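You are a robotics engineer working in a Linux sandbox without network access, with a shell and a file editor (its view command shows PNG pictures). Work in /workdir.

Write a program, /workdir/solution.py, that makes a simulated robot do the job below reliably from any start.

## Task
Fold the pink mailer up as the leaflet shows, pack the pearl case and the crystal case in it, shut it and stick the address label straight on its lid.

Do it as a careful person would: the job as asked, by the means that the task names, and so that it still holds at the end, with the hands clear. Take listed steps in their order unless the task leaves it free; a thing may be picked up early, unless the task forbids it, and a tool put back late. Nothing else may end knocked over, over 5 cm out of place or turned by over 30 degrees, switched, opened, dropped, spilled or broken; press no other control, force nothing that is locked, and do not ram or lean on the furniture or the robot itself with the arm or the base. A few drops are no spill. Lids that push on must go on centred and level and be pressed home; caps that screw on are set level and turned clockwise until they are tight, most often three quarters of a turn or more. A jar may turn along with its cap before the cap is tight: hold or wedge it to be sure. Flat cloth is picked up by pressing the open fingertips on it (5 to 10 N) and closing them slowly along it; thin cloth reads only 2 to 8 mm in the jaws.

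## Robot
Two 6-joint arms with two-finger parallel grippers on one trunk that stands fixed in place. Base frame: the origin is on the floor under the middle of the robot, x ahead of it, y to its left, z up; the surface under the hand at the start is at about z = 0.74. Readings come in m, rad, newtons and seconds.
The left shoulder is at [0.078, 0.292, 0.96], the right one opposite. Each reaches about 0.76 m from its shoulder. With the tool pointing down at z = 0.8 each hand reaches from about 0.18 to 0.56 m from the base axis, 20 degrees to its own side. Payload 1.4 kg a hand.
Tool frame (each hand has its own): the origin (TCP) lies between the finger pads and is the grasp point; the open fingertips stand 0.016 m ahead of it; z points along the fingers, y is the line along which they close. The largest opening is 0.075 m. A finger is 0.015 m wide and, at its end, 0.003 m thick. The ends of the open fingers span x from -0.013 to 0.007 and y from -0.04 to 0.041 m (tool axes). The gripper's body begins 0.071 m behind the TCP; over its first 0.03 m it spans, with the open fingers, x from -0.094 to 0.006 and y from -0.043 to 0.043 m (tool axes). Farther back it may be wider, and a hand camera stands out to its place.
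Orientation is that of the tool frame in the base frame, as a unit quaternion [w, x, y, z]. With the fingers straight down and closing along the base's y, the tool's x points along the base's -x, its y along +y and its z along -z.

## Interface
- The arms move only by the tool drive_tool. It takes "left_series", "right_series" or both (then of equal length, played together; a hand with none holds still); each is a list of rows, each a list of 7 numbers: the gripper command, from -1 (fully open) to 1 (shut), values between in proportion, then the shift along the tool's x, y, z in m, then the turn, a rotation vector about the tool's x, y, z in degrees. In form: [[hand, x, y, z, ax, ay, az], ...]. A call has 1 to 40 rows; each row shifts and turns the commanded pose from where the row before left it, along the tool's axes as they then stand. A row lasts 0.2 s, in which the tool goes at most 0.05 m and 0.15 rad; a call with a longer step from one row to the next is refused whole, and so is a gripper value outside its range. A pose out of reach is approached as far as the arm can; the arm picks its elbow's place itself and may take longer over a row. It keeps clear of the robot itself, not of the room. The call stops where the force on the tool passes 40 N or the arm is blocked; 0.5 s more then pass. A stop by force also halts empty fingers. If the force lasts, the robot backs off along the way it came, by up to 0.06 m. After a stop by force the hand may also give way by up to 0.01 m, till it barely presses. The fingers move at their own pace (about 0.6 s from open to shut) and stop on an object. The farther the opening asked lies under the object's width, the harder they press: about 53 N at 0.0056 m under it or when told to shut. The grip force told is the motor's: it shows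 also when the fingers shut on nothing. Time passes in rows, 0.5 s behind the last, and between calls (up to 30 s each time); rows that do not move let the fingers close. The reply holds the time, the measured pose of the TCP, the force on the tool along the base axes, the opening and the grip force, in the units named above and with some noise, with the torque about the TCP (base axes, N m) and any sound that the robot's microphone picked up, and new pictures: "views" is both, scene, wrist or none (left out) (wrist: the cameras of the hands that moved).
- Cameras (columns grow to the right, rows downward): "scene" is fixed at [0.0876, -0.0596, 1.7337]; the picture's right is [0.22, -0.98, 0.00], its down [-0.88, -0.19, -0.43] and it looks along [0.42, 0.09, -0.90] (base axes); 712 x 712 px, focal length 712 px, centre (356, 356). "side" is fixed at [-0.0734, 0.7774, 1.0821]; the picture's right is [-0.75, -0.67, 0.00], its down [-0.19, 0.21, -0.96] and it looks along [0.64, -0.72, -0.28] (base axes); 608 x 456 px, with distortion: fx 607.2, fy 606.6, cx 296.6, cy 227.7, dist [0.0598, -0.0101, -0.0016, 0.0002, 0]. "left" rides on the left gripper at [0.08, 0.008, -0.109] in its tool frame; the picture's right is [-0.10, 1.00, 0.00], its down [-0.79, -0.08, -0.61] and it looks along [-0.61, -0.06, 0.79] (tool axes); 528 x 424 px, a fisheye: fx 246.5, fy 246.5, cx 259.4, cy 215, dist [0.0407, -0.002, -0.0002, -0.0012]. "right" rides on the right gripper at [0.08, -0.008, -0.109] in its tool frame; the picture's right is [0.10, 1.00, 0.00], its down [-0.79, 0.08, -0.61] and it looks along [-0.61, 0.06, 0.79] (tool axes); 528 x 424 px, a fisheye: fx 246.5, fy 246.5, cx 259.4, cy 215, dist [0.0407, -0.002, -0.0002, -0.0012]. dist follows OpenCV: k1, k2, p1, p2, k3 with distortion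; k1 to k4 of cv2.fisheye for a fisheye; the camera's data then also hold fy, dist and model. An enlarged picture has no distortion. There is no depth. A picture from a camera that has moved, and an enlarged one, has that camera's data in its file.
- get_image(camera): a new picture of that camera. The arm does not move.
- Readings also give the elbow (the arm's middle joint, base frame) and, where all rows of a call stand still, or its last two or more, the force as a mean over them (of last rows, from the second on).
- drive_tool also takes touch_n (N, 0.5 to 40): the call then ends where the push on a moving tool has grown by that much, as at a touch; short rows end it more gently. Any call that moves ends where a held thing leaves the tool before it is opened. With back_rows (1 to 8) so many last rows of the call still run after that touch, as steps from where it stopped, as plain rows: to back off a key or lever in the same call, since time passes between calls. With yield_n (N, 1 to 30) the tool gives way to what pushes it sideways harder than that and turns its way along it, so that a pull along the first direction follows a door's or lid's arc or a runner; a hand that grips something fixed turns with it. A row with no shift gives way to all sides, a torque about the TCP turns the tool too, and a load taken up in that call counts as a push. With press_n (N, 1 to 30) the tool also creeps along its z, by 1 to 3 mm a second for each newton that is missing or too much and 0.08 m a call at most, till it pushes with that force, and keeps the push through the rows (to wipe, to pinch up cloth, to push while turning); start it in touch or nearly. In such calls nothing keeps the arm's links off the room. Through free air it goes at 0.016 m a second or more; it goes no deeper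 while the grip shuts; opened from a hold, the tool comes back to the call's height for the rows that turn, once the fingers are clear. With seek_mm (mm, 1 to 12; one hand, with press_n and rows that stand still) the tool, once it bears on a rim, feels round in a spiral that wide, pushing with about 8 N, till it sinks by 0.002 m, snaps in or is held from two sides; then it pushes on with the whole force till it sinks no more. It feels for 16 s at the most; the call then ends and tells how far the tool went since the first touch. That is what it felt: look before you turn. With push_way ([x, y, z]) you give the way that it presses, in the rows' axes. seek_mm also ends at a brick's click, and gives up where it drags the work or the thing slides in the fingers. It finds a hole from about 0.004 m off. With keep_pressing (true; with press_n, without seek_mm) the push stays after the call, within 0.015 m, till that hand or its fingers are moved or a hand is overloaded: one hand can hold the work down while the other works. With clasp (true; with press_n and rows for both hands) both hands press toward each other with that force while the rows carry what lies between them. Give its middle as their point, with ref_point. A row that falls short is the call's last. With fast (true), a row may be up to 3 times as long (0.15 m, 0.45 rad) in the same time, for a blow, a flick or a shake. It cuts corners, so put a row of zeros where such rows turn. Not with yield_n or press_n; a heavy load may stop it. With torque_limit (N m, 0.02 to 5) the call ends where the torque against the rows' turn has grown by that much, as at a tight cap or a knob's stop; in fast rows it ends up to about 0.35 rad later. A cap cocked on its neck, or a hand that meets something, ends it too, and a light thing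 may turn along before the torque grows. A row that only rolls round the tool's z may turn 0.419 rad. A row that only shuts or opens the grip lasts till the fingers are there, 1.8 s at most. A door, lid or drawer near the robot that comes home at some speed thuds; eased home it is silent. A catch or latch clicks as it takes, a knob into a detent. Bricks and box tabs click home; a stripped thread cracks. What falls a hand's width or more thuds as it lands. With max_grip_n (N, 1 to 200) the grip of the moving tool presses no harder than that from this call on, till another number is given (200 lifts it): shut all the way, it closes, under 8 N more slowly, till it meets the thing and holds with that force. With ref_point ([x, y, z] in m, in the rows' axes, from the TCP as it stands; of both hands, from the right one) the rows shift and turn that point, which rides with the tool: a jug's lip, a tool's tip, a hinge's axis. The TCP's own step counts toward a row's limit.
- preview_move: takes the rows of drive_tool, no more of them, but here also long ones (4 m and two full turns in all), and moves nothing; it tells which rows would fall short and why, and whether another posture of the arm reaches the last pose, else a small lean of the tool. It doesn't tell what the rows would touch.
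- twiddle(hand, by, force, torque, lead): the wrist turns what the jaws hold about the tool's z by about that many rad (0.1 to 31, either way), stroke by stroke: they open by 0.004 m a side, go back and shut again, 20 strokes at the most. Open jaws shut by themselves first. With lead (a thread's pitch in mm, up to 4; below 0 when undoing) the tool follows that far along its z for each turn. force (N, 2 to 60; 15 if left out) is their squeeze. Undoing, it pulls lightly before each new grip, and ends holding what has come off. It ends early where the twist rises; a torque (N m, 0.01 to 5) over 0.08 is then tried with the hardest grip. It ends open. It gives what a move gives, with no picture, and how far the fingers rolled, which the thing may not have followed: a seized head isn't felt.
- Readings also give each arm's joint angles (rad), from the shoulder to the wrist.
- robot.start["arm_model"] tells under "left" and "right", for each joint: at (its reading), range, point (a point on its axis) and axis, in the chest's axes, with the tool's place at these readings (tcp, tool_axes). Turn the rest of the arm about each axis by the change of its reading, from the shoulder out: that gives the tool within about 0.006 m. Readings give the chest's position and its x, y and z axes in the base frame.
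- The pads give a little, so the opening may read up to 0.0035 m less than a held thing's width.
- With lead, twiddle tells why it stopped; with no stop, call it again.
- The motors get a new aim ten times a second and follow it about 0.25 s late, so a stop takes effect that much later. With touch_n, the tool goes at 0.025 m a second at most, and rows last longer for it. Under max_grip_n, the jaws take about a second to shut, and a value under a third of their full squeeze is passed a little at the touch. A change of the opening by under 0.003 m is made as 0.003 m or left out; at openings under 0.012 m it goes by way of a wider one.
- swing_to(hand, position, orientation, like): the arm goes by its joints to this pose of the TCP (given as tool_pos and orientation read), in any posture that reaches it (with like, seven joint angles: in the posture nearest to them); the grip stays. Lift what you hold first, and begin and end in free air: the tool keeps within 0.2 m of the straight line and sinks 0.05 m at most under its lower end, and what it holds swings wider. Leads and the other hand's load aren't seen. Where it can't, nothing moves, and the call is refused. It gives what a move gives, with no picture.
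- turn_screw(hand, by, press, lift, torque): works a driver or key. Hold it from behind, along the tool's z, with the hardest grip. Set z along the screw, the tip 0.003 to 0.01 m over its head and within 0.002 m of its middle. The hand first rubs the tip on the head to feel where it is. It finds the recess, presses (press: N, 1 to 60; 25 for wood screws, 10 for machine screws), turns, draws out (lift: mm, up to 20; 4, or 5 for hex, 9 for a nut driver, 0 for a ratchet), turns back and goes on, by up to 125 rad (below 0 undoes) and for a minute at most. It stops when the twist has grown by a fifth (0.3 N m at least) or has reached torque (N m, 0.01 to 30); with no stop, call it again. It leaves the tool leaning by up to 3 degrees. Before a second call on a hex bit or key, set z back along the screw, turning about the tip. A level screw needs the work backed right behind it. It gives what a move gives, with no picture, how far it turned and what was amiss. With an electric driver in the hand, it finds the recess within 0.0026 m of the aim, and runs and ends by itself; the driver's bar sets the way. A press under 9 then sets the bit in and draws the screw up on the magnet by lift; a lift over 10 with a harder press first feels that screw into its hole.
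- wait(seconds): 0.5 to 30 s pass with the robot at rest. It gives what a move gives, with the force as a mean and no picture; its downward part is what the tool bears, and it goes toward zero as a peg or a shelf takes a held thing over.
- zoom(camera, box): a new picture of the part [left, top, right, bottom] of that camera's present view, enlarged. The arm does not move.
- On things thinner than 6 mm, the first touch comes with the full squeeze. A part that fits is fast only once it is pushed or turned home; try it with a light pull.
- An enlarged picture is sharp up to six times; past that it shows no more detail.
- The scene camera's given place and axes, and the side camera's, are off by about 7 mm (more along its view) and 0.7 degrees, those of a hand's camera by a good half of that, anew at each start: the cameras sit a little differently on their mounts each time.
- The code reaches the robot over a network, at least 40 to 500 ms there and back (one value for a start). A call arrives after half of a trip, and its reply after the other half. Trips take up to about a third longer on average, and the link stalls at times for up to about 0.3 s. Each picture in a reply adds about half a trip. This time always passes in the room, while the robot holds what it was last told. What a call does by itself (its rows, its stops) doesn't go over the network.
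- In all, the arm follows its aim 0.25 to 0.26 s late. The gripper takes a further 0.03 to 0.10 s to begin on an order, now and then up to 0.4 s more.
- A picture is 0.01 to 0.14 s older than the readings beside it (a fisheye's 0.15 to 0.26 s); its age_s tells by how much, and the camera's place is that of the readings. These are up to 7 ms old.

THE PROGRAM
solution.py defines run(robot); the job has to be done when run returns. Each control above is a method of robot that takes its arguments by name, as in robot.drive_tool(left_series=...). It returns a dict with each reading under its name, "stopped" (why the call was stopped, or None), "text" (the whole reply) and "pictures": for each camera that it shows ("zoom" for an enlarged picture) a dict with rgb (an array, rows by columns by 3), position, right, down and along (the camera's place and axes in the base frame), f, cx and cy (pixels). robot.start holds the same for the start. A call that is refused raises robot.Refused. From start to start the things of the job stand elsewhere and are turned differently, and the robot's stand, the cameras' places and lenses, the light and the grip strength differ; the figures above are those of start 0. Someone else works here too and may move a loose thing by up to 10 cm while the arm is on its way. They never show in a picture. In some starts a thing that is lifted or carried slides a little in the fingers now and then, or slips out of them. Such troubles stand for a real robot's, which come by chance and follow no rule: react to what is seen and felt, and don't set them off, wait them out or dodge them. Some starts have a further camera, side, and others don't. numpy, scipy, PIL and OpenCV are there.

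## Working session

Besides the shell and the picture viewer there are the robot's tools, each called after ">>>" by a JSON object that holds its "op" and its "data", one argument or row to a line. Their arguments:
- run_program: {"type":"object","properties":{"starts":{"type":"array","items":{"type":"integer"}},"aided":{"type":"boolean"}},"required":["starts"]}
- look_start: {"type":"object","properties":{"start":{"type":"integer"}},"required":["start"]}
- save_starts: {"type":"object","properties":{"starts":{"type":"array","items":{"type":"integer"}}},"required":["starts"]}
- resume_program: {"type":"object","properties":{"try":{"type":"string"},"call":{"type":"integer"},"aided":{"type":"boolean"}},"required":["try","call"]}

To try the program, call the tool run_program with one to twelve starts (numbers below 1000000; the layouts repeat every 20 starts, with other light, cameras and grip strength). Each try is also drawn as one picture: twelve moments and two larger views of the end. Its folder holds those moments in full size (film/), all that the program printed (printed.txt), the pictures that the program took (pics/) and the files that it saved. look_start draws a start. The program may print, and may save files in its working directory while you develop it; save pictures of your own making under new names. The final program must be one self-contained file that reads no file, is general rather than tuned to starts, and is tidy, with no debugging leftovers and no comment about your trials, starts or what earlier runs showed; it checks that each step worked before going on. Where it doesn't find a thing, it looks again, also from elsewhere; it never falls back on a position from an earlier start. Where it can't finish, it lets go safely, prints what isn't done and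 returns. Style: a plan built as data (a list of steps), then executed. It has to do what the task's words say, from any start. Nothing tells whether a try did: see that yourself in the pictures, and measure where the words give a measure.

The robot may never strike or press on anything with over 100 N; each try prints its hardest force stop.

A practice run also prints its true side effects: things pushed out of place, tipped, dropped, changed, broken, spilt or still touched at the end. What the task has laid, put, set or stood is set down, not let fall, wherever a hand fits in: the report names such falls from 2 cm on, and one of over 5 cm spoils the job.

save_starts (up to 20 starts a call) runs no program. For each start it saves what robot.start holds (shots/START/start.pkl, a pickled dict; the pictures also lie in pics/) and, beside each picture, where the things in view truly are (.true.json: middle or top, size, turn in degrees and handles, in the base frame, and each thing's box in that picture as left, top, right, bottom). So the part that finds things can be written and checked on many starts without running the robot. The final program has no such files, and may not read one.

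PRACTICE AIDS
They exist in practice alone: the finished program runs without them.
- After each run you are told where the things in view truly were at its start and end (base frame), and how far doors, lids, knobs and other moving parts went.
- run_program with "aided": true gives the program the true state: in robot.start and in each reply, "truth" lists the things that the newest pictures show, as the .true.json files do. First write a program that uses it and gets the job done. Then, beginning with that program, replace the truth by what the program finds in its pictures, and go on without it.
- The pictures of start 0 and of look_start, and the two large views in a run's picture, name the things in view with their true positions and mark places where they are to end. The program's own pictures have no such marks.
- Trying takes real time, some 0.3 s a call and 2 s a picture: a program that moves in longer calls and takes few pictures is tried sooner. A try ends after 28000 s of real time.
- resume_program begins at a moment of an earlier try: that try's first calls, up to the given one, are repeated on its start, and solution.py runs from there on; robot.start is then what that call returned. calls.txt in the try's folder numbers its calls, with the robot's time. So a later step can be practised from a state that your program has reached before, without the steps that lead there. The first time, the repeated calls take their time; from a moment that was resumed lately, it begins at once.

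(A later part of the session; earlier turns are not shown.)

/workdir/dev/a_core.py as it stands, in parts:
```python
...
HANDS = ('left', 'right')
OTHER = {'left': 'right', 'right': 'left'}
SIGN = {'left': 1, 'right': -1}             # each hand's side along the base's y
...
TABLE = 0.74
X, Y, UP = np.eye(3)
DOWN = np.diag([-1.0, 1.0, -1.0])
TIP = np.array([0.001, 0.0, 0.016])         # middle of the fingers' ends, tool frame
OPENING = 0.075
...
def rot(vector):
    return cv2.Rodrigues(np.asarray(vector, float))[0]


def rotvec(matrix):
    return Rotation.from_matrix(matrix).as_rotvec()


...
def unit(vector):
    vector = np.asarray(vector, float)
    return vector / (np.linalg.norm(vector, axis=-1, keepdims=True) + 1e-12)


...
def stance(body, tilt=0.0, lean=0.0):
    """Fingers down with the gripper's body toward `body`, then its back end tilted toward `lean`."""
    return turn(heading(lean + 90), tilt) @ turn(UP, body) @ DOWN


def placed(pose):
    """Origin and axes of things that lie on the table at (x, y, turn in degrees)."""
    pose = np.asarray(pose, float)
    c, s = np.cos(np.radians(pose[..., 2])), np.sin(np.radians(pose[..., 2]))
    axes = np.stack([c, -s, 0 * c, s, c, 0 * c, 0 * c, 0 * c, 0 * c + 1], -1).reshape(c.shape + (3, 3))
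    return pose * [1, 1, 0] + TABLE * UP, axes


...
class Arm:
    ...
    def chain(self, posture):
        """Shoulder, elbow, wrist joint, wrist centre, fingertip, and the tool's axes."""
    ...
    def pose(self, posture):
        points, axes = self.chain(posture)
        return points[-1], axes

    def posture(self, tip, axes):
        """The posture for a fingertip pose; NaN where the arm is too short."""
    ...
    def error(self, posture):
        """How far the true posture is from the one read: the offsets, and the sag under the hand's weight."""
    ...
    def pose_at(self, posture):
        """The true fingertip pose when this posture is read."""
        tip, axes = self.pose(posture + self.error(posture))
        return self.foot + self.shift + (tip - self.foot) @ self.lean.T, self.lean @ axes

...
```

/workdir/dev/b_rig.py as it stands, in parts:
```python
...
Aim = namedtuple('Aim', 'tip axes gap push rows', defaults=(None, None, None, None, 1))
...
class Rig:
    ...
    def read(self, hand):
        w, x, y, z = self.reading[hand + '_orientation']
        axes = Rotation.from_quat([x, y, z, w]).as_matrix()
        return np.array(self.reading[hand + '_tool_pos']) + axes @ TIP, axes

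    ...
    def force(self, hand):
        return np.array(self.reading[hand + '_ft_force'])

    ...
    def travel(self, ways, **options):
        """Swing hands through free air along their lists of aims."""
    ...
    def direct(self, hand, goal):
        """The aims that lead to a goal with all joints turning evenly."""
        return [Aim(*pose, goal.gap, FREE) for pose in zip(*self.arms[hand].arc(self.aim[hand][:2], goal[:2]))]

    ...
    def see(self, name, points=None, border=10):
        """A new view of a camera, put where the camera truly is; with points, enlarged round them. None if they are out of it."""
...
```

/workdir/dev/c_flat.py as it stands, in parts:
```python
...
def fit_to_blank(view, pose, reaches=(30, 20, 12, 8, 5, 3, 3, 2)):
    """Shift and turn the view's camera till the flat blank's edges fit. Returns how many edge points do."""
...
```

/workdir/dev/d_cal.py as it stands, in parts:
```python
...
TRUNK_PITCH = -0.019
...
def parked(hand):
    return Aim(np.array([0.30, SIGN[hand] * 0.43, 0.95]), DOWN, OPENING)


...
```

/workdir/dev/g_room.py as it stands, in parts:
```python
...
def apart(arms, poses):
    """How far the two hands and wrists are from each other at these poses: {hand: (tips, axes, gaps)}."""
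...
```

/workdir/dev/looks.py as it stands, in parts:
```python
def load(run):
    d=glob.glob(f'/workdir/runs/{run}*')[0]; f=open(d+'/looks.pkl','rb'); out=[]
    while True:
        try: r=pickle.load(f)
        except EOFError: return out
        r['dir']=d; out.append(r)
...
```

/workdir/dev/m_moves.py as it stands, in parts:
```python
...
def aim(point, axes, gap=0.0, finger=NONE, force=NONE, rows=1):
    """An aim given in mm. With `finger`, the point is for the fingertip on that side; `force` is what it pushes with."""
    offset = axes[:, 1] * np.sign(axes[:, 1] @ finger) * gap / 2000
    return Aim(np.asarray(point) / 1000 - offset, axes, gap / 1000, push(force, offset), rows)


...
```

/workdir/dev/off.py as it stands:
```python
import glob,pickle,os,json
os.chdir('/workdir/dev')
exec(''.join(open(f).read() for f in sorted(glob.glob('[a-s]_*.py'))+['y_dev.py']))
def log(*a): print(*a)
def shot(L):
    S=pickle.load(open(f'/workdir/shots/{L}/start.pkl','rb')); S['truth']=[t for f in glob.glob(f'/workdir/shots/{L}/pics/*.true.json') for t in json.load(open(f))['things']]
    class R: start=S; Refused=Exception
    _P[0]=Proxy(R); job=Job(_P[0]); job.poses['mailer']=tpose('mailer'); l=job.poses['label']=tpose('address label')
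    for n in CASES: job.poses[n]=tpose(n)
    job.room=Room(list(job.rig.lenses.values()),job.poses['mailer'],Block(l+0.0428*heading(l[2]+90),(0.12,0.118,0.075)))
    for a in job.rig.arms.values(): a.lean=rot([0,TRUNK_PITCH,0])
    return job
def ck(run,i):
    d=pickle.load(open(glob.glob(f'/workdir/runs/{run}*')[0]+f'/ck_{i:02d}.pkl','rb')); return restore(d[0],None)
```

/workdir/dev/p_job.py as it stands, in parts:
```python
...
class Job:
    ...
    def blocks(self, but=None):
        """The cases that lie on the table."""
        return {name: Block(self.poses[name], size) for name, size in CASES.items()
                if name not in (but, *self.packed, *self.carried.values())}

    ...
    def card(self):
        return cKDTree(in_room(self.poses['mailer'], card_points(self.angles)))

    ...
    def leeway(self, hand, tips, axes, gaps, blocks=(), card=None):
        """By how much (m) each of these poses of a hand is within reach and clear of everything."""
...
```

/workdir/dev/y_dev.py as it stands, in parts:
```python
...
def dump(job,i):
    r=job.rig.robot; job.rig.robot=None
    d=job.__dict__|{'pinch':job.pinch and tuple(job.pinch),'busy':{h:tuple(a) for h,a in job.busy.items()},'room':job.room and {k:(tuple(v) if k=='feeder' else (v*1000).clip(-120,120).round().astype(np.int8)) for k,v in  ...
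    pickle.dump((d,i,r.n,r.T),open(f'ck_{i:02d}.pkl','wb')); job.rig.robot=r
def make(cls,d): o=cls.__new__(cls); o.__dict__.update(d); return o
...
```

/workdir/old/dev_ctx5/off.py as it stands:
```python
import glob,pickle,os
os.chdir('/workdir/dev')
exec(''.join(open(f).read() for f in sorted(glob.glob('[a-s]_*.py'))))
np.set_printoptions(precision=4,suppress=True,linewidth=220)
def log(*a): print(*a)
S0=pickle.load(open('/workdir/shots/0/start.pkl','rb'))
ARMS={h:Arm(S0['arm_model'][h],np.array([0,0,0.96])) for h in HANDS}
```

```bash
cd /workdir/dev; cat > x_cal2.py <<'EOF'

def many_sights(job):
    rig=job.rig; rng=np.random.default_rng(1); pose=job.poses['mailer']; out=[]
    for hand in HANDS:
        side=SIGN[hand]; n=0
        while n<45:
            tip=np.array([rng.uniform(0.27,0.46),np.clip(pose[1],-0.06,0.06)+side*rng.uniform(-0.12,0.2),TABLE+rng.uniform(0.06,0.12)])
            goal=Aim(tip,stance(rng.uniform(-100,100),rng.uniform(0,55),side*rng.uniform(30,200) if rng.random()<0.85 else rng.uniform(0,360)),OPENING)
            way=rig.direct(hand,goal)
            tips=np.array([a.tip for a in way]); axes=np.array([a.axes for a in way])
            if np.isnan(tips).any(): continue
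            if job.leeway(hand,tips,axes,OPENING,job.blocks().values(),job.card()).min()<0.008: continue
            if apart(rig.arms,{hand:(tips,axes,OPENING),OTHER[hand]:rig.aim[OTHER[hand]][:3]}).min()<0.03: continue
            before=rig.posture(hand)
            rig.travel({hand:way},rest=3); n+=1
            view=rig.see(hand); cnt=fit_to_blank(view,pose); o,a=placed(pose)
            out.append(dict(hand=hand,posture=rig.posture(hand),before=before,cmd=rig.arms[hand].posture(*rig.command[hand]),joints=rig.reading[hand+'_joint angles'],pos=a.T@(view.position-o),axes=a.T@view.axes,cnt=cnt,chest=(rig.reading['chest position'],rig.reading['chest axes']),force=rig.force(hand),other=rig.posture(OTHER[hand])))
        rig.travel({hand:rig.direct(hand,parked(hand))})
    pickle.dump((out,{h:a.__dict__ for h,a in rig.arms.items()},pose,_P[0].T['mailer']),open('sights.pkl','wb'))
def park(job):
    job.rig.travel({h:job.rig.direct(h,parked(h)) for h in HANDS})
PLAN=PLAN[:2]+[('park',park),('sights',many_sights)]
EOF
./bld x_cal2.py
```

```text
built 125852
```

>>> {"op": "run_program", "data": {
  "starts": [21,33,36,28],
  "aided": true
}}

```text
start 21: the program ran to its end; ended at 504 s after 259 calls; force stops 0; side effects: none; picture: runs/076_start21/film.png
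truly, at the start (base frame, m): pink mailer middle [0.361, -0.129, 0.741], turned -109.0 degrees; pearl case middle [0.492, 0.115, 0.748], turned -180.0 degrees; pink mailer inside top [0.365, -0.13, 0.742], turned -109.0 degrees; crystal case middle [0.619, 0.053, 0.748], turned -18.0 degrees; address label middle [0.53, -0.431, 0.815], turned -93.0 degrees; pink mailer left front ear middle [0.324, 0.002, 0.741], turned to -0.0 degrees (shut 90.0, open 0.0); pink mailer left inner wall middle [0.42, 0.04, 0.741], turned to 0.0 degrees (shut 90.0, open 0.0); pink mailer left wall top middle [0.41, 0.012, 0.741], turned to 0.0 degrees (shut 90.0, open 0.0); pink mailer left outer wall middle [0.4, -0.016, 0.741], turned to -0.0 degrees (shut 90.0, open 0.0); pink mailer front wall middle [0.286, -0.103, 0.741], turned to 0.0 degrees (shut 90.0, open 0.0); pink mailer right outer wall middle [0.322, -0.242, 0.741], turned to -0.0 degrees (shut 90.0, open 0.0); pink mailer right wall top middle [0.312, -0.27, 0.741], turned to 0.0 degrees (shut 90.0, open 0.0); pink mailer left back ear middle [0.471, -0.049, 0.741], turned to 0.0 degrees (shut 90.0, open 0.0); pink mailer right inner wall middle [0.302, -0.298, 0.741], turned to 0.0 degrees (shut 90.0, open 0.0); pink mailer right front ear middle [0.25, -0.209, 0.741], turned to -0.0 degrees (shut 90.0, open 0.0); pink mailer right back ear middle [0.398, -0.26, 0.741], turned to 0.0 degrees (shut 90.0, open 0.0)
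truly, at the end (base frame, m): pink mailer middle [0.361, -0.129, 0.741], turned -109.0 degrees; pearl case middle [0.492, 0.115, 0.748], turned -180.0 degrees; pink mailer inside top [0.365, -0.13, 0.742], turned -109.0 degrees; crystal case middle [0.619, 0.053, 0.748], turned -18.0 degrees; address label middle [0.53, -0.431, 0.815], turned -93.0 degrees; pink mailer right inner wall middle [0.302, -0.298, 0.741], turned to 0.0 degrees (shut 90.0, open 0.0); pink mailer right wall top middle [0.312, -0.27, 0.741], turned to 0.0 degrees (shut 90.0, open 0.0); pink mailer right outer wall middle [0.322, -0.242, 0.741], turned to -0.0 degrees (shut 90.0, open 0.0); pink mailer right back ear middle [0.398, -0.26, 0.741], turned to 0.0 degrees (shut 90.0, open 0.0); pink mailer right front ear middle [0.25, -0.209, 0.741], turned to -0.0 degrees (shut 90.0, open 0.0); pink mailer right lid wing middle [0.477, -0.278, 0.741], turned to 0.0 degrees (shut 90.0, open 0.0); label feeder middle [0.573, -0.433, 0.777], turned -93.0 degrees; pink mailer back wall middle [0.436, -0.155, 0.741], turned to -0.0 degrees (shut 90.0, open 0.0); pink mailer lid middle [0.51, -0.181, 0.741], turned to -0.0 degrees (shut 90.0, open 0.0); pink mailer front wall middle [0.286, -0.103, 0.741], turned to 0.0 degrees (shut 90.0, open 0.0); pink mailer tuck flap middle [0.58, -0.205, 0.741], turned to -0.0 degrees (shut 90.0, open 0.0)
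truly, parts that move: pink mailer left front ear turns from 90 (shut) to 0 (open) degrees: -0 at the start, -0 to -0 on the way, -0 at the end; pink mailer left inner wall turns from 90 (shut) to 0 (open) degrees: 0 at the start, 0 to 0 on the way, 0 at the end; pink mailer left wall top turns from 90 (shut) to 0 (open) degrees: 0 at the start, 0 to 0 on the way, 0 at the end; pink mailer left outer wall turns from 90 (shut) to 0 (open) degrees: -0 at the start, -0 to -0 on the way, -0 at the end; pink mailer front wall turns from 90 (shut) to 0 (open) degrees: 0 at the start, 0 to 0 on the way, 0 at the end; pink mailer right outer wall turns from 90 (shut) to 0 (open) degrees: -0 at the start, -0 to -0 on the way, -0 at the end; pink mailer right wall top turns from 90 (shut) to 0 (open) degrees: 0 at the start, 0 to 0 on the way, 0 at the end; pink mailer left back ear turns from 90 (shut) to 0 (open) degrees: 0 at the start, 0 to 0 on the way, 0 at the end

start 33: the program ran to its end; ended at 501 s after 254 calls; force stops 0; side effects: none; picture: runs/076_start33/film.png
truly, at the start (base frame, m): pink mailer middle [0.392, -0.028, 0.741], turned -103.0 degrees; pearl case middle [0.549, 0.177, 0.748], turned 98.0 degrees; pink mailer inside top [0.396, -0.029, 0.742], turned -103.0 degrees; crystal case middle [0.468, 0.246, 0.748], turned 27.0 degrees; address label middle [0.549, -0.457, 0.815], turned -71.0 degrees; pink mailer right wall top middle [0.359, -0.174, 0.741], turned to 0.0 degrees (shut 90.0, open 0.0); pink mailer right inner wall middle [0.353, -0.203, 0.741], turned to 0.0 degrees (shut 90.0, open 0.0); pink mailer right outer wall middle [0.366, -0.145, 0.741], turned to -0.0 degrees (shut 90.0, open 0.0); pink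 mailer right front ear middle [0.291, -0.12, 0.741], turned to -0.0 degrees (shut 90.0, open 0.0); pink mailer right back ear middle [0.444, -0.154, 0.741], turned to 0.0 degrees (shut 90.0, open 0.0); pink mailer front wall middle [0.315, -0.011, 0.741], turned to 0.0 degrees (shut 90.0, open 0.0); pink mailer back wall middle [0.47, -0.046, 0.741], turned to -0.0 degrees (shut 90.0, open 0.0); pink mailer right lid wing middle [0.524, -0.163, 0.741], turned to 0.0 degrees (shut 90.0, open 0.0); pink mailer lid middle [0.546, -0.063, 0.741], turned to -0.0 degrees (shut 90.0, open 0.0); pink mailer left outer wall middle [0.419, 0.089, 0.741], turned to -0.0 degrees (shut 90.0, open 0.0); pink mailer left front ear middle [0.341, 0.098, 0.741], turned to -0.0 degrees (shut 90.0, open 0.0)
truly, at the end (base frame, m): pink mailer middle [0.392, -0.028, 0.741], turned -103.0 degrees; pearl case middle [0.549, 0.177, 0.748], turned 98.0 degrees; pink mailer inside top [0.396, -0.029, 0.742], turned -103.0 degrees; crystal case middle [0.468, 0.246, 0.748], turned 27.0 degrees; address label middle [0.549, -0.457, 0.815], turned -71.0 degrees; pink mailer right inner wall middle [0.353, -0.203, 0.741], turned to 0.0 degrees (shut 90.0, open 0.0); pink mailer right wall top middle [0.359, -0.174, 0.741], turned to 0.0 degrees (shut 90.0, open 0.0); pink mailer left inner wall middle [0.432, 0.147, 0.741], turned to 0.0 degrees (shut 90.0, open 0.0); label feeder middle [0.59, -0.443, 0.777], turned -71.0 degrees; pink mailer right outer wall middle [0.366, -0.145, 0.741], turned to -0.0 degrees (shut 90.0, open 0.0); pink mailer left front ear middle [0.341, 0.098, 0.741], turned to -0.0 degrees (shut 90.0, open 0.0); pink mailer left wall top middle [0.425, 0.118, 0.741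], turned to 0.0 degrees (shut 90.0, open 0.0); pink mailer right front ear middle [0.291, -0.12, 0.741], turned to -0.0 degrees (shut 90.0, open 0.0); pink mailer right back ear middle [0.444, -0.154, 0.741], turned to 0.0 degrees (shut 90.0, open 0.0); pink mailer left outer wall middle [0.419, 0.089, 0.741], turned to -0.0 degrees (shut 90.0, open 0.0); pink mailer right lid wing middle [0.524, -0.163, 0.741], turned to 0.0 degrees (shut 90.0, open 0.0)
truly, parts that move: pink mailer right wall top turns from 90 (shut) to 0 (open) degrees: 0 at the start, 0 to 0 on the way, 0 at the end; pink mailer right inner wall turns from 90 (shut) to 0 (open) degrees: 0 at the start, 0 to 0 on the way, 0 at the end; pink mailer right outer wall turns from 90 (shut) to 0 (open) degrees: -0 at the start, -0 to -0 on the way, -0 at the end; pink mailer right front ear turns from 90 (shut) to 0 (open) degrees: -0 at the start, -0 to -0 on the way, -0 at the end; pink mailer right back ear turns from 90 (shut) to 0 (open) degrees: 0 at the start, 0 to 0 on the way, 0 at the end; pink mailer front wall turns from 90 (shut) to 0 (open) degrees: 0 at the start, 0 to 0 on the way, 0 at the end; pink mailer back wall turns from 90 (shut) to 0 (open) degrees: -0 at the start, -0 to -0 on the way, -0 at the end; pink mailer right lid wing turns from 90 (shut) to 0 (open) degrees: 0 at the start, 0 to 0 on the way, 0 at the end

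start 36: the program ran to its end; ended at 502 s after 254 calls; force stops 0; side effects: none; picture: runs/076_start36/film.png
truly, at the start (base frame, m): pink mailer middle [0.376, 0.03, 0.741], turned -75.0 degrees; pearl case middle [0.38, 0.303, 0.748], turned -36.0 degrees; pink mailer inside top [0.379, 0.031, 0.742], turned -75.0 degrees; crystal case middle [0.601, 0.286, 0.748], turned -39.0 degrees; address label middle [0.444, -0.391, 0.815], turned -112.0 degrees; pink mailer right front ear middle [0.329, -0.098, 0.741], turned to -0.0 degrees (shut 90.0, open 0.0); pink mailer right outer wall middle [0.407, -0.085, 0.741], turned to -0.0 degrees (shut 90.0, open 0.0); pink mailer right wall top middle [0.414, -0.115, 0.741], turned to 0.0 degrees (shut 90.0, open 0.0); pink mailer front wall middle [0.299, 0.009, 0.741], turned to 0.0 degrees (shut 90.0, open 0.0); pink mailer right inner wall middle [0.422, -0.143, 0.741], turned to 0.0 degrees (shut 90.0, open 0.0); pink mailer left front ear middle [0.271, 0.118, 0.741], turned to -0.0 degrees (shut 90.0, open 0.0); pink mailer left outer wall middle [0.345, 0.145, 0.741], turned to -0.0 degrees (shut 90.0, open 0.0); pink mailer left wall top middle [0.337, 0.174, 0.741], turned to 0.0 degrees (shut 90.0, open 0.0); pink mailer right back ear middle [0.48, -0.058, 0.741], turned to 0.0 degrees (shut 90.0, open 0.0); pink mailer left inner wall middle [0.329, 0.203, 0.741], turned to 0.0 degrees (shut 90.0, open 0.0); pink mailer left back ear middle [0.422, 0.158, 0.741], turned to 0.0 degrees (shut 90.0, open 0.0)
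truly, at the end (base frame, m): pink mailer middle [0.376, 0.03, 0.741], turned -75.0 degrees; pearl case middle [0.38, 0.303, 0.748], turned -36.0 degrees; pink mailer inside top [0.379, 0.031, 0.742], turned -75.0 degrees; crystal case middle [0.601, 0.286, 0.748], turned -39.0 degrees; address label middle [0.444, -0.391, 0.815], turned -112.0 degrees; label feeder middle [0.484, -0.407, 0.777], turned -112.0 degrees; pink mailer left inner wall middle [0.329, 0.203, 0.741], turned to 0.0 degrees (shut 90.0, open 0.0); pink mailer left wall top middle [0.337, 0.174, 0.741], turned to 0.0 degrees (shut 90.0, open 0.0); pink mailer left outer wall middle [0.345, 0.145, 0.741], turned to -0.0 degrees (shut 90.0, open 0.0); pink mailer left back ear middle [0.422, 0.158, 0.741], turned to 0.0 degrees (shut 90.0, open 0.0); pink mailer left front ear middle [0.271, 0.118, 0.741], turned to -0.0 degrees (shut 90.0, open 0.0); pink mailer left lid wing middle [0.502, 0.17, 0.741], turned to 0.0 degrees (shut 90.0, open 0.0); pink mailer right inner wall middle [0.422, -0.143, 0.741], turned to 0.0 degrees (shut 90.0, open 0.0); pink mailer right front ear middle [0.329, -0.098, 0.741], turned to -0.0 degrees (shut 90.0, open 0.0); pink mailer right wall top middle [0.414, -0.115, 0.741], turned to 0.0 degrees (shut 90.0, open 0.0); pink mailer right outer wall middle [0.407, -0.085, 0.741], turned to -0.0 degrees (shut 90.0, open 0.0)
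truly, parts that move: pink mailer right front ear turns from 90 (shut) to 0 (open) degrees: -0 at the start, -0 to -0 on the way, -0 at the end; pink mailer right outer wall turns from 90 (shut) to 0 (open) degrees: -0 at the start, -0 to -0 on the way, -0 at the end; pink mailer right wall top turns from 90 (shut) to 0 (open) degrees: 0 at the start, 0 to 0 on the way, 0 at the end; pink mailer front wall turns from 90 (shut) to 0 (open) degrees: 0 at the start, 0 to 0 on the way, 0 at the end; pink mailer right inner wall turns from 90 (shut) to 0 (open) degrees: 0 at the start, 0 to 0 on the way, 0 at the end; pink mailer left front ear turns from 90 (shut) to 0 (open) degrees: -0 at the start, -0 to -0 on the way, -0 at the end; pink mailer left outer wall turns from 90 (shut) to 0 (open) degrees: -0 at the start, -0 to -0 on the way, -0 at the end; pink mailer left wall top turns from 90 (shut) to 0 (open) degrees: 0 at the start, 0 to 0 on the way, 0 at the end

start 28: the program ran to its end; ended at 592 s after 255 calls; force stops 0; side effects: none; picture: runs/076_start28/film.png
truly, at the start (base frame, m): pink mailer middle [0.341, 0.09, 0.741], turned -108.0 degrees; pearl case middle [0.389, 0.361, 0.748], turned -78.0 degrees; pink mailer inside top [0.345, 0.089, 0.742], turned -108.0 degrees; crystal case middle [0.507, 0.306, 0.748], turned 82.0 degrees; address label middle [0.568, -0.261, 0.815], turned -61.0 degrees; pink mailer right wall top middle [0.295, -0.052, 0.741], turned to 0.0 degrees (shut 90.0, open 0.0); pink mailer right outer wall middle [0.304, -0.024, 0.741], turned to -0.0 degrees (shut 90.0, open 0.0); pink mailer right inner wall middle [0.285, -0.08, 0.741], turned to 0.0 degrees (shut 90.0, open 0.0);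 pink mailer left inner wall middle [0.396, 0.26, 0.741], turned to 0.0 degrees (shut 90.0, open 0.0); pink mailer right front ear middle [0.232, 0.008, 0.741], turned to -0.0 degrees (shut 90.0, open 0.0); pink mailer left wall top middle [0.387, 0.232, 0.741], turned to 0.0 degrees (shut 90.0, open 0.0); pink mailer left front ear middle [0.301, 0.221, 0.741], turned to -0.0 degrees (shut 90.0, open 0.0); pink mailer left outer wall middle [0.378, 0.204, 0.741], turned to -0.0 degrees (shut 90.0, open 0.0); pink mailer right back ear middle [0.38, -0.04, 0.741], turned to 0.0 degrees (shut 90.0, open 0.0); pink mailer left back ear middle [0.45, 0.172, 0.741], turned to 0.0 degrees (shut 90.0, open 0.0); pink mailer front wall middle [0.266, 0.115, 0.741], turned to 0.0 degrees (shut 90.0, open 0.0)
truly, at the end (base frame, m): pink mailer middle [0.341, 0.09, 0.741], turned -108.0 degrees; pearl case middle [0.389, 0.361, 0.748], turned -78.0 degrees; pink mailer inside top [0.345, 0.089, 0.742], turned -108.0 degrees; crystal case middle [0.507, 0.306, 0.748], turned 82.0 degrees; address label middle [0.568, -0.261, 0.815], turned -61.0 degrees; pink mailer left inner wall middle [0.396, 0.26, 0.741], turned to 0.0 degrees (shut 90.0, open 0.0); pink mailer left front ear middle [0.301, 0.221, 0.741], turned to -0.0 degrees (shut 90.0, open 0.0); pink mailer left wall top middle [0.387, 0.232, 0.741], turned to 0.0 degrees (shut 90.0, open 0.0); pink mailer left outer wall middle [0.378, 0.204, 0.741], turned to -0.0 degrees (shut 90.0, open 0.0); pink mailer left back ear middle [0.45, 0.172, 0.741], turned to 0.0 degrees (shut 90.0, open 0.0); pink mailer front wall middle [0.266, 0.115, 0.741], turned to 0.0 degrees (shut 90.0, open 0.0); label feeder middle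 [0.606, -0.24, 0.777], turned -61.0 degrees; pink mailer right inner wall middle [0.285, -0.08, 0.741], turned to 0.0 degrees (shut 90.0, open 0.0); pink mailer left lid wing middle [0.523, 0.138, 0.741], turned to 0.0 degrees (shut 90.0, open 0.0); pink mailer back wall middle [0.417, 0.065, 0.741], turned to -0.0 degrees (shut 90.0, open 0.0); pink mailer right wall top middle [0.295, -0.052, 0.741], turned to 0.0 degrees (shut 90.0, open 0.0)
truly, parts that move: pink mailer right wall top turns from 90 (shut) to 0 (open) degrees: 0 at the start, 0 to 0 on the way, 0 at the end; pink mailer right outer wall turns from 90 (shut) to 0 (open) degrees: -0 at the start, -0 to -0 on the way, -0 at the end; pink mailer right inner wall turns from 90 (shut) to 0 (open) degrees: 0 at the start, 0 to 0 on the way, 0 at the end; pink mailer left inner wall turns from 90 (shut) to 0 (open) degrees: 0 at the start, 0 to 0 on the way, 0 at the end; pink mailer right front ear turns from 90 (shut) to 0 (open) degrees: -0 at the start, -0 to -0 on the way, -0 at the end; pink mailer left wall top turns from 90 (shut) to 0 (open) degrees: 0 at the start, 0 to 0 on the way, 0 at the end; pink mailer left front ear turns from 90 (shut) to 0 (open) degrees: -0 at the start, -0 to -0 on the way, -0 at the end; pink mailer left outer wall turns from 90 (shut) to 0 (open) degrees: -0 at the start, -0 to -0 on the way, -0 at the end
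```

```bash
cd /workdir/dev; cat > t12.py <<'EOF'
exec(open('/workdir/dev/off.py').read())
D=[]
for d in sorted(glob.glob('/workdir/runs/076*')):
    out,arms,pose,T=pickle.load(open(d+'/sights.pkl','rb')); arms={h:make(Arm,a) for h,a in arms.items()}
    tp=np.array([*T['centre'][:2],T['yaw']],float)
    D.append((d[-2:],out,arms,pose,tp))
if __name__=='__main__':
  for name,out,arms,pose,tp in D:
    o,a=placed(pose)
    for h in HANDS:
        S=[s for s in out if s['hand']==h and s['cnt']>70]; arm=arms[h]
        P=np.array([s['posture'] for s in S]); tips,tools=arm.pose_at(P)
        seen=a@np.array([s['axes'] for s in S])@arm.mount[1].T
        e=(o+np.array([s['pos'] for s in S])@a.T-seen@arm.mount[0]-tips)*1000
        r=np.degrees(rotvec(seen@tools.transpose(0,2,1)))
        print(name,h,len(S),'pos mean',e.mean(0).round(1),'sd',e.std(0).round(1),'max',np.abs(e).max(0).round(1),'rot sd',r.std(0).round(2))
    print(out[0]['chest'],out[20]['chest'],out[70]['chest'])
EOF
python3 t12.py
```

```text
21 left 44 pos mean [ 1.1  0.2 -0.2] sd [2.  1.7 1. ] max [4.7 5.2 2.7] rot sd [0.29 0.24 0.19]
21 right 44 pos mean [ 0.5  0.6 -0.4] sd [1.  0.9 0.6] max [2.9 2.4 1.9] rot sd [0.17 0.2  0.18]
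([-0.0001, -0.0001, 0.9601], [[1.0, 0.0, 0.0], [0.0, 1.0, 0.0], [0.0, 0.0, 1.0]]) ([-0.0001, -0.0001, 0.9601], [[1.0, 0.0, 0.0], [0.0, 1.0, 0.0], [0.0, 0.0, 1.0]]) ([-0.0001, -0.0001, 0.9601], [[1.0, 0.0, 0.0], [0.0, 1.0, 0.0], [0.0, 0.0, 1.0]])
28 left 45 pos mean [0.4 1.2 0.3] sd [1.2 1.2 0.9] max [2.7 3.8 2.2] rot sd [0.18 0.18 0.16]
28 right 45 pos mean [0.9 0.5 0.6] sd [1.7 1.5 1.1] max [3.9 4.  2.4] rot sd [0.15 0.17 0.11]
([-0.0001, -0.0, 0.96], [[1.0, 0.0, 0.0], [0.0, 1.0, 0.0], [0.0, 0.0, 1.0]]) ([-0.0001, -0.0, 0.96], [[1.0, 0.0, 0.0], [0.0, 1.0, 0.0], [0.0, 0.0, 1.0]]) ([-0.0001, -0.0, 0.96], [[1.0, 0.0, 0.0], [0.0, 1.0, 0.0], [0.0, 0.0, 1.0]])
33 left 45 pos mean [-0.9  0.3 -0.9] sd [1.2 1.2 1. ] max [2.8 2.5 3.5] rot sd [0.13 0.14 0.11]
33 right 45 pos mean [-0.1  0.1  0.6] sd [1.  1.  1.4] max [2.7 2.5 3.4] rot sd [0.15 0.2  0.13]
([-0.0, -0.0001, 0.9601], [[1.0, 0.0, 0.0], [0.0, 1.0, 0.0], [0.0, 0.0, 1.0]]) ([-0.0, -0.0001, 0.9601], [[1.0, 0.0, 0.0], [0.0, 1.0, 0.0], [0.0, 0.0, 1.0]]) ([-0.0, -0.0001, 0.9601], [[1.0, 0.0, 0.0], [0.0, 1.0, 0.0], [0.0, 0.0, 1.0]])
36 left 45 pos mean [-0.   0.4 -0.2] sd [0.7 1.  0.6] max [1.8 2.7 1.5] rot sd [0.15 0.17 0.15]
36 right 45 pos mean [-0.2 -0.3  0.6] sd [1.  0.9 1.1] max [3.8 2.6 2.7] rot sd [0.18 0.18 0.15]
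([-0.0001, 0.0, 0.9598], [[1.0, 0.0, 0.0], [0.0, 1.0, 0.0], [0.0, 0.0, 1.0]]) ([-0.0001, 0.0, 0.9598], [[1.0, 0.0, 0.0], [0.0, 1.0, 0.0], [0.0, 0.0, 1.0]]) ([-0.0001, 0.0, 0.9598], [[1.0, 0.0, 0.0], [0.0, 1.0, 0.0], [0.0, 0.0, 1.0]])
```

```bash
cd /workdir/dev; cat > t13.py <<'EOF'
import sys
_n=__name__; __name__='x'; exec(open('/workdir/dev/t12.py').read())
import copy
def prep(S):
    return dict(P=np.array([s['posture'] for s in S]),B=np.array([s['before'] for s in S]),C=np.array([s['cmd'] for s in S]),pos=np.array([s['pos'] for s in S]),ax=np.array([s['axes'] for s in S]))
def torques(arm,P):
    points,axes=arm.chain(P); centre=points[-1]+axes@[-0.01,0,-0.11]; out=unit((points[0]-arm.foot)*[1,1,0])
    t=[0*P[:,0]]+[((centre-points[i])*out).sum(-1) for i in range(3)]
    t.append((np.cross(centre-points[3],-UP)*np.cross(unit(points[3]-points[2]),np.cross(UP,out))).sum(-1))
    t.append((np.cross(centre-points[3],-UP)*axes[...,2]).sum(-1))
    return np.stack(t,-1)
CUM=np.eye(6); CUM[1:4,1:4]=np.tril(np.ones((3,3)))
GROUPS=dict(off=(6,0.05),mp=(3,0.004),mr=(3,0.005),lean=(2,0.006),len=(4,0.003),hand=(3,0.003),foot=(3,0.003),flex=(6,0.05),back=(6,0.005),sgn=(6,0.005),gain=(6,0.02),quad=(6,0.02),lag=(6,1.0),tilt=(6,0.005))
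def model(arm0,d,p):
    arm=copy.copy(arm0); z=lambda k:p.get(k,np.zeros(GROUPS[k][0]))
    P=d['P']; inv=np.linalg.inv(CUM); J=P@inv.T; t=torques(arm0,P)
    arm.offsets=z('off'); err=arm.error(P)
    Jc=J-J.mean(0)
    dj=z('flex')*t+z('back')*np.sign((P-d['B'])@inv.T)+z('sgn')*np.tanh(t/0.01)+z('gain')*Jc+z('quad')*Jc**2+z('lag')*((d['C']-P)@inv.T)
    arm.lengths=arm0.lengths+z('len'); arm.hand=arm0.hand+z('hand'); arm.foot=arm0.foot+z('foot')
    G=P+err+dj@CUM.T
    pts,ax=arm.chain(G); tip=pts[-1]
    out=unit((pts[0]-arm.foot)*[1,1,0]); tl=z('tilt')
    if 'tilt' in p:
        for i in (2,1,0):
            al=unit(pts[i+1]-pts[i]); ac=np.cross(UP,out); w=al*tl[2*i]+np.cross(al,ac)*tl[2*i+1]; R=Rotation.from_rotvec(w).as_matrix()
            tip=pts[i]+np.einsum('nij,nj->ni',R,tip-pts[i]); ax=R@ax
    lean=rot([z('lean')[0],z('lean')[1]+TRUNK_PITCH,0])
    return arm.foot+(tip-arm.foot)@lean.T,lean@ax,(arm0.stated[0]+z('mp'),rot(z('mr'))@arm0.stated[1])
def resid(arm,d,p,pose):
    tips,tools,mount=model(arm,d,p); o,a=placed(pose); seen=a@d['ax']@mount[1].T
    return np.c_[(o+d['pos']@a.T-seen@mount[0]-tips)/0.0007,rotvec(seen@tools.transpose(0,2,1))/0.002]
def fit(arm,d,pose,groups):
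    sp=np.concatenate([[GROUPS[g][1]]*GROUPS[g][0] for g in groups])
    def un(x):
        p={};i=0
        for g in groups: p[g]=x[i:i+GROUPS[g][0]]; i+=GROUPS[g][0]
        return p
    f=least_squares(lambda x:np.r_[resid(arm,d,un(x*sp),pose).ravel(),x],np.zeros(len(sp)),loss='soft_l1',f_scale=1.5)
    return un(f.x*sp),resid(arm,d,un(f.x*sp),pose)
SETS=[(name,h,arms[h],prep([s for s in out if s['hand']==h and s['cnt']>90]),tp) for name,out,arms,pose,tp in D for h in HANDS]
BASE=['off','mp','mr','lean']
if _n=='__main__':
  print(np.abs([s['joints'][2] for s in D[0][1]]).max())
  for extra in [[]]+[[g] for g in GROUPS if g not in BASE]:
    R=[fit(arm,d,tp,BASE+extra) for _,_,arm,d,tp in SETS]
    print(extra,' '.join(f'{np.sqrt((r[:,:3]**2).mean())*0.7:.2f}/{np.degrees(np.sqrt((r[:,3:]**2).mean())*0.002):.2f}' for _,r in R))
EOF
python3 t13.py
```

```text
0.0
[] 3.52/0.32 0.97/0.16 1.34/0.21 1.59/0.18 2.48/0.28 4.01/0.41 1.35/0.19 3.36/0.37
['len'] 1.51/0.34 0.86/0.16 1.25/0.21 0.78/0.18 1.86/0.29 2.60/0.48 1.18/0.19 2.10/0.40
['hand'] 3.52/0.32 0.97/0.16 1.33/0.21 1.59/0.18 2.46/0.28 4.00/0.41 1.35/0.19 3.36/0.37
['foot'] 0.81/0.20 0.69/0.16 0.59/0.14 0.75/0.14 0.61/0.12 0.71/0.13 0.58/0.13 0.85/0.14
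['flex'] 3.01/0.36 0.91/0.15 1.38/0.19 1.44/0.18 2.27/0.30 3.26/0.48 1.32/0.18 2.90/0.40
['back'] 3.26/0.32 0.79/0.15 1.27/0.21 1.51/0.19 2.28/0.29 3.80/0.43 1.27/0.18 3.28/0.38
['sgn'] 3.21/0.36 0.99/0.15 1.39/0.20 1.51/0.18 2.51/0.27 3.86/0.42 1.37/0.18 3.28/0.37
['gain'] 2.03/0.37 0.78/0.15 1.31/0.20 1.24/0.20 2.06/0.29 2.97/0.50 1.22/0.18 2.56/0.44
['quad'] 3.32/0.32 0.97/0.16 1.36/0.20 1.53/0.19 2.39/0.30 3.78/0.44 1.35/0.17 3.31/0.37
['lag'] 3.52/0.32 0.95/0.16 1.29/0.22 1.56/0.18 2.47/0.28 4.04/0.40 1.37/0.18 2.79/0.38
['tilt'] 3.48/0.23 0.94/0.15 1.33/0.15 1.62/0.15 2.45/0.14 3.72/0.16 1.34/0.14 3.33/0.16
```

```bash
cd /workdir/dev; cat > t14.py <<'EOF'
__name__='y'; exec(open('/workdir/dev/t13.py').read())
GROUPS['foot']=(3,0.02); BASE=BASE+['foot']
for name,h,arm,d,tp in SETS:
    p,r=fit(arm,d,tp,BASE); print(name,h,'foot',(p['foot']*1000).round(1),'nominal',(arm.foot*1000).round(1),'lean',np.degrees(p['lean']).round(2),'off',np.degrees(p['off']).round(1),'len',(arm.lengths*1000).round(1))
for extra in [[]]+[[g] for g in GROUPS if g not in BASE]:
    R=[fit(arm,d,tp,BASE+extra) for _,_,arm,d,tp in SETS]
    print(extra,' '.join(f'{np.sqrt((r[:,:3]**2).mean())*0.7:.2f}/{np.degrees(np.sqrt((r[:,3:]**2).mean())*0.002):.2f}' for _,r in R))
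EOF
python3 t14.py
```

```text
21 left foot [-17.1   1.8  -0.4] nominal [ 60.  300.  960.1] lean [0.03 0.09] off [ 0.8 -0.5  0.3  3.7 -1.5 -3.3] len [ 20.1 263.9 252.3  74. ]
21 right foot [ 2.8  0.9 -2.7] nominal [  60.  -300.   960.1] lean [ 0.27 -0.  ] off [ 0.6 -0.7 -0.1 -0.7 -1.6 -0.5] len [ 20.  264.  252.3  74. ]
28 left foot [5.  5.1 0.1] nominal [ 60. 300. 960.] lean [ 0.15 -0.05] off [ 0.5 -0.5 -0.9 -1.  -2.8 -0.4] len [ 20.  264.  252.2  74. ]
28 right foot [-7.8 -1.2 -0.2] nominal [  60. -300.  960.] lean [0.15 0.44] off [-0.2 -0.3  0.3  2.2  0.7 -0.4] len [ 20.  264.  252.2  74. ]
33 left foot [13.8  3.3 -1.1] nominal [ 60.  300.  960.1] lean [-0.15  0.11] off [-0.4 -0.6 -0.5 -2.9 -0.3 -0.1] len [ 20.  264.  252.2  74. ]
33 right foot [-20.3   5.6   4.6] nominal [  60.  -300.   960.1] lean [-0.29  1.07] off [-0.2 -0.1  0.3  5.2 -0.1 -5.6] len [ 20.  264.  252.2  74. ]
36 left foot [ 6.7  2.6 -0.5] nominal [ 60.  300.  959.8] lean [0.02 0.24] off [ 0.1 -0.2 -0.5 -1.  -0.7 -1.8] len [ 20.  264.  252.3  74.1]
36 right foot [-18.3   3.6   3.9] nominal [  60.  -300.   959.8] lean [-0.27  0.44] off [-0.  -0.2 -0.2  4.9 -0.6 -2.3] len [ 20.  264.  252.2  74. ]
[] 0.81/0.20 0.69/0.16 0.59/0.14 0.75/0.14 0.61/0.12 0.71/0.13 0.58/0.13 0.85/0.14
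['len'] 0.67/0.20 0.60/0.16 0.51/0.14 0.61/0.14 0.53/0.12 0.61/0.13 0.54/0.13 0.72/0.14
['hand'] 0.81/0.20 0.69/0.16 0.59/0.14 0.75/0.14 0.61/0.12 0.71/0.13 0.58/0.13 0.85/0.14
['flex'] 0.82/0.19 0.68/0.15 0.57/0.13 0.74/0.12 0.57/0.11 0.70/0.12 0.57/0.12 0.86/0.12
['back'] 0.72/0.19 0.58/0.15 0.54/0.14 0.68/0.14 0.49/0.11 0.60/0.13 0.52/0.12 0.68/0.13
['sgn'] 0.82/0.19 0.69/0.15 0.59/0.14 0.75/0.13 0.60/0.11 0.70/0.12 0.57/0.12 0.86/0.12
['gain'] 0.71/0.19 0.66/0.15 0.53/0.14 0.67/0.13 0.54/0.11 0.66/0.12 0.54/0.12 0.76/0.12
['quad'] 0.83/0.19 0.68/0.15 0.58/0.13 0.73/0.14 0.61/0.11 0.70/0.13 0.55/0.12 0.81/0.14
['lag'] 0.78/0.20 0.68/0.16 0.59/0.14 0.74/0.14 0.61/0.11 0.72/0.13 0.58/0.13 0.82/0.14
['tilt'] 0.80/0.19 0.67/0.15 0.59/0.14 0.74/0.14 0.61/0.12 0.70/0.13 0.56/0.12 0.85/0.14
```

```bash
cd /workdir/dev; cat > t15.py <<'EOF'
__name__='y'; exec(open('/workdir/dev/t13.py').read())
GROUPS['foot']=(3,0.02); BASE=BASE+['foot']
F=[(h,arm,fit(arm,d,tp,BASE)[0]) for name,h,arm,d,tp in SETS]
def err(h,arm,p,P):
    d=dict(P=P,B=P,C=P); t,ax,_=model(arm,d,p); t0,ax0=arm.pose(P); return (t-ax@TIP-t0+ax0@TIP)*1000
for h,arm,p in F: print(h,'home',err(h,arm,p,arm.home[None]).round(1),arm.pose(arm.home)[0].round(3))
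res=[]
for x in np.arange(0.25,0.56,0.05):
  for y in np.arange(-0.1,0.5,0.05):
    for z in (0.76,0.85,0.95,1.05):
      for tilt in (0,15,30):
        E=np.array([err(h,arm,p,arm.posture(np.array([x,SIGN[h]*y,z]),stance(0,tilt,180))[None])[0]*[1,SIGN[h],1] for h,arm,p in F])
        res.append((np.sqrt((E.std(0)**2).sum()),x,y,z,tilt,E.mean(0).round(1),E.std(0).round(1)))
for r in sorted([r for r in res if r[0]==r[0]],key=lambda r:r[0])[:6]: print(np.round(r[:5],2),*r[5:])
for g in ('len','back','gain','flex'):
    A=np.array([fit(arm,d,tp,BASE+[g])[0][g] for _,_,arm,d,tp in SETS]); print(g,'mean',(A.mean(0)*1000).round(1),'sd',(A.std(0)*1000).round(1))
EOF
python3 t15.py
```

```text
left home [[-2.8 -9.5 -0.4]] [0.323 0.081 0.94 ]
right home [[ 1.6 -1.7 -1. ]] [ 0.323 -0.225  1.003]
left home [[ 1.  -0.6 -0.8]] [0.35  0.283 0.94 ]
right home [[-1.8  5.2 -0.9]] [ 0.269 -0.04   0.94 ]
left home [[ 6.5 -6.  -2.4]] [0.335 0.513 0.939]
right home [[ 0.3  6.9 -1.2]] [ 0.35 -0.18  0.94]
left home [[ 2.2  2.2 -1.8]] [0.303 0.137 0.994]
right home [[-0.1 10.3 -1.7]] [ 0.312 -0.114  0.94 ]
[0.84 0.4  0.3  0.85 0.  ] [ 1.4  0.1 -0.5] [0.7 0.3 0.4]
[0.92 0.35 0.3  0.85 0.  ] [ 1.5  0.  -0.2] [0.6 0.5 0.4]
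[0.99 0.45 0.3  0.85 0.  ] [ 1.3  0.2 -0.8] [0.7 0.5 0.5]
[1.05 0.4  0.3  0.95 0.  ] [ 1.5  0.1 -0.7] [0.9 0.3 0.4]
[1.08 0.4  0.3  0.76 0.  ] [ 1.8  0.2 -0.1] [0.8 0.5 0.5]
[1.12 0.35 0.3  0.95 0.  ] [ 1.4 -0.  -0.5] [0.8 0.6 0.5]
len mean [-2.3 -0.8 -0.6  0.8] sd [1.7 0.8 0.8 0.7]
back mean [-1.4 -0.3 -0.2  0.2 -0.2 -0.2] sd [0.4 0.3 0.4 0.4 0.2 0.3]
gain mean [-2.9 -0.3 -0.6  3.1  0.4  0.2] sd [2.4 2.2 2.6 1.7 1.4 0.4]
flex mean [ -0.   -8.9  21.1  25.9 -14.8 -22.3] sd [ 0.   5.4  6.   8.8 21.9 19.2]
```

```bash
cd /workdir/dev; cat > t16.py <<'EOF'
import sys
__name__='y'; exec(open('/workdir/dev/t13.py').read())
from scipy.sparse import lil_matrix
SH=dict(nom=np.array([0.38,0.3,0.86]),give=np.array([0.017,0.04,0.085,0.137,0.0]),pitch=np.array([TRUNK_PITCH]),const=np.zeros(3),len=np.zeros(4),back=np.zeros(1),roll=np.zeros(1))
SS=dict(nom=0.05,give=0.05,pitch=0.02,const=0.005,len=0.003,back=0.003,roll=0.01)
def model2(h,arm0,d,sh,own):
    arm=copy.copy(arm0); P=d['P']; t=torques(arm0,P); g=sh['give']; off=own[:6]
    dj=t*np.r_[0,-g[0],-g[1],-g[2],g[3],g[4]]; dj[:,0]+=sh['back']*np.sign(P[:,0]-d['B'][:,0])
    arm.lengths=arm0.lengths+sh['len']
    nom=arm.posture(sh['nom']*[1,SIGN[h],1],DOWN); a,A=arm.pose(nom); b,B=arm.pose(nom+off)
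    tip,ax=arm.pose(P+off+dj@CUM.T); tip=tip+(a-A@TIP)-(b-B@TIP)+sh['const']*[1,SIGN[h],1]+own[14:17]
    lean=rot([own[12]+SIGN[h]*sh['roll'][0],own[13]+sh['pitch'][0],0])
    return arm.foot+(tip-arm.foot)@lean.T,lean@ax,(arm0.stated[0]+own[6:9],rot(own[9:12])@arm0.stated[1])
def run_fit(free,lean,foot):
    osp=np.r_[0.03,0.015,0.02,0.05,0.04,0.07,[0.004]*3,[0.005]*3,lean,lean,[foot]*3]
    ns=sum(len(SH[k]) for k in free)
    def un(x):
        sh=dict(SH); i=0
        for k in free: sh[k]=SH[k]+x[i:i+len(SH[k])]*SS[k]; i+=len(SH[k])
        return sh,x[ns:ns+17*8].reshape(8,17)*osp,x[ns+136:].reshape(4,3)*[0.0003,0.0003,0.3]
    def res(x):
        sh,own,dp=un(x); out=[]
        for i,(name,h,arm,d,tp) in enumerate(SETS):
            tips,tools,mount=model2(h,arm,d,sh,own[i]); o,a=placed(tp+dp[i//2]); seen=a@d['ax']@mount[1].T
            out.append(np.c_[(o+d['pos']@a.T-seen@mount[0]-tips)/0.0007,rotvec(seen@tools.transpose(0,2,1))/0.002])
        return out
    N=ns+148; sizes=[6*len(s[3]['P']) for s in SETS]; M=lil_matrix((sum(sizes)+N,N)); r=0
    for i,n in enumerate(sizes): M[r:r+n,:ns]=1; M[r:r+n,ns+17*i:ns+17*i+17]=1; M[r:r+n,ns+136+3*(i//2):ns+139+3*(i//2)]=1; r+=n
    for i in range(N): M[r+i,i]=1
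    from scipy.optimize._numdiff import approx_derivative
    fun=lambda x:np.r_[np.vstack(res(x)).ravel(),x]
    f=least_squares(fun,np.zeros(N),jac=lambda x:approx_derivative(fun,x,'2-point',sparsity=M).toarray(),loss='soft_l1',f_scale=1.5,max_nfev=25)
    sh,own,dp=un(f.x)
    print(free,lean,foot,f'cost {f.cost:.0f}',' '.join(f'{np.sqrt((r[:,:3]**2).mean())*0.7:.2f}/{np.degrees(np.sqrt((r[:,3:]**2).mean())*0.002):.2f}' for r in res(f.x)))
    print('   ',{k:sh[k].round(4).tolist() for k in free},'own sd',(np.sqrt((own**2).mean(0))*1000).round(1),'mean',(own.mean(0)*1000).round(1))
    return sh,own
if len(sys.argv)<2:
    run_fit(['nom','give','pitch','const'],1e-5,1e-5)
    run_fit(['nom','give','pitch','const'],0.004,1e-5)
    run_fit(['nom','give','pitch','const'],0.004,0.002)
    run_fit(['nom','give','pitch','const','len','back','roll'],1e-5,1e-5)
EOF
time python3 t16.py
```

```text
['nom', 'give', 'pitch', 'const'] 1e-05 1e-05 cost 1127 0.85/0.19 0.72/0.16 0.69/0.15 0.77/0.13 0.63/0.11 0.69/0.19 0.57/0.12 0.82/0.14
    {'nom': [0.3504, 0.3007, 0.8195], 'give': [0.0252, 0.0217, 0.0596, 0.1261, -0.0152], 'pitch': [-0.0144], 'const': [0.001, -0.0003, -0.0023]} own sd [ 6.5  4.5  7.6 50.8 22.4 43.4  2.8  1.9  3.9  3.9  5.6  2.7  0.   0.   0.   0.   0. ] mean [  2.6  -1.8  -3.1  20.6 -13.8 -30.4  -1.6  -1.2   2.1  -1.2   4.5  -0.5   0.    0.    0.   -0.   -0. ]
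['nom', 'give', 'pitch', 'const'] 0.004 1e-05 cost 1030 0.83/0.19 0.71/0.15 0.62/0.13 0.72/0.13 0.60/0.11 0.68/0.15 0.58/0.12 0.83/0.13
    {'nom': [0.4731, 0.2933, 0.7734], 'give': [0.0252, 0.0177, 0.0583, 0.1192, -0.025], 'pitch': [-0.0137], 'const': [0.001, -0.0003, -0.0021]} own sd [ 6.3  2.9  6.6 52.4 24.  44.9  2.8  1.8  4.1  3.9  5.5  1.4  2.9  2.8  0.   0.   0. ] mean [  2.3  -0.1  -2.6  21.1 -15.4 -31.6  -1.6  -1.1   2.1  -1.1   4.5  -0.1   1.1   0.3   0.   -0.   -0. ]
['nom', 'give', 'pitch', 'const'] 0.004 0.002 cost 987 0.82/0.19 0.67/0.15 0.59/0.13 0.73/0.12 0.59/0.11 0.70/0.12 0.57/0.12 0.85/0.12
    {'nom': [0.3728, 0.3006, 0.8587], 'give': [0.0261, 0.0178, 0.0578, 0.1165, -0.0305], 'pitch': [-0.0137], 'const': [0.0011, -0.0004, -0.0019]} own sd [ 6.9  3.5  7.6 55.5 23.9 44.6  2.8  1.8  4.   3.9  5.6  0.2  3.8  5.9  0.4  0.5  1.9] mean [  2.    1.4  -1.5  22.3 -15.3 -31.9  -1.6  -1.1   2.   -1.1   4.5  -0.   -0.1   1.    0.   -0.3   0.1]
['nom', 'give', 'pitch', 'const', 'len', 'back', 'roll'] 1e-05 1e-05 cost 932 0.68/0.19 0.58/0.16 0.58/0.15 0.65/0.13 0.47/0.11 0.61/0.17 0.52/0.12 0.58/0.13
    {'nom': [0.3535, 0.3019, 0.8248], 'give': [0.0172, 0.0136, 0.0555, 0.1103, -0.0501], 'pitch': [-0.0122], 'const': [0.0026, -0.0014, -0.0038], 'len': [-0.0006, -0.0009, -0.0013, -0.0007], 'back': [-0.0013], 'roll': [0.0031]} own sd [ 6.5  6.6  7.  50.2 22.9 43.5  2.9  1.8  3.4  3.9  5.4  3.2  0.   0.   0.   0.   0. ] mean [  2.7  -5.2  -2.3  19.3 -14.  -30.7  -1.8  -1.3   1.1  -1.1   4.2  -0.1   0.    0.    0.   -0.   -0. ]
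real	0m23.208s
user	0m32.499s
sys	0m0.093s
```

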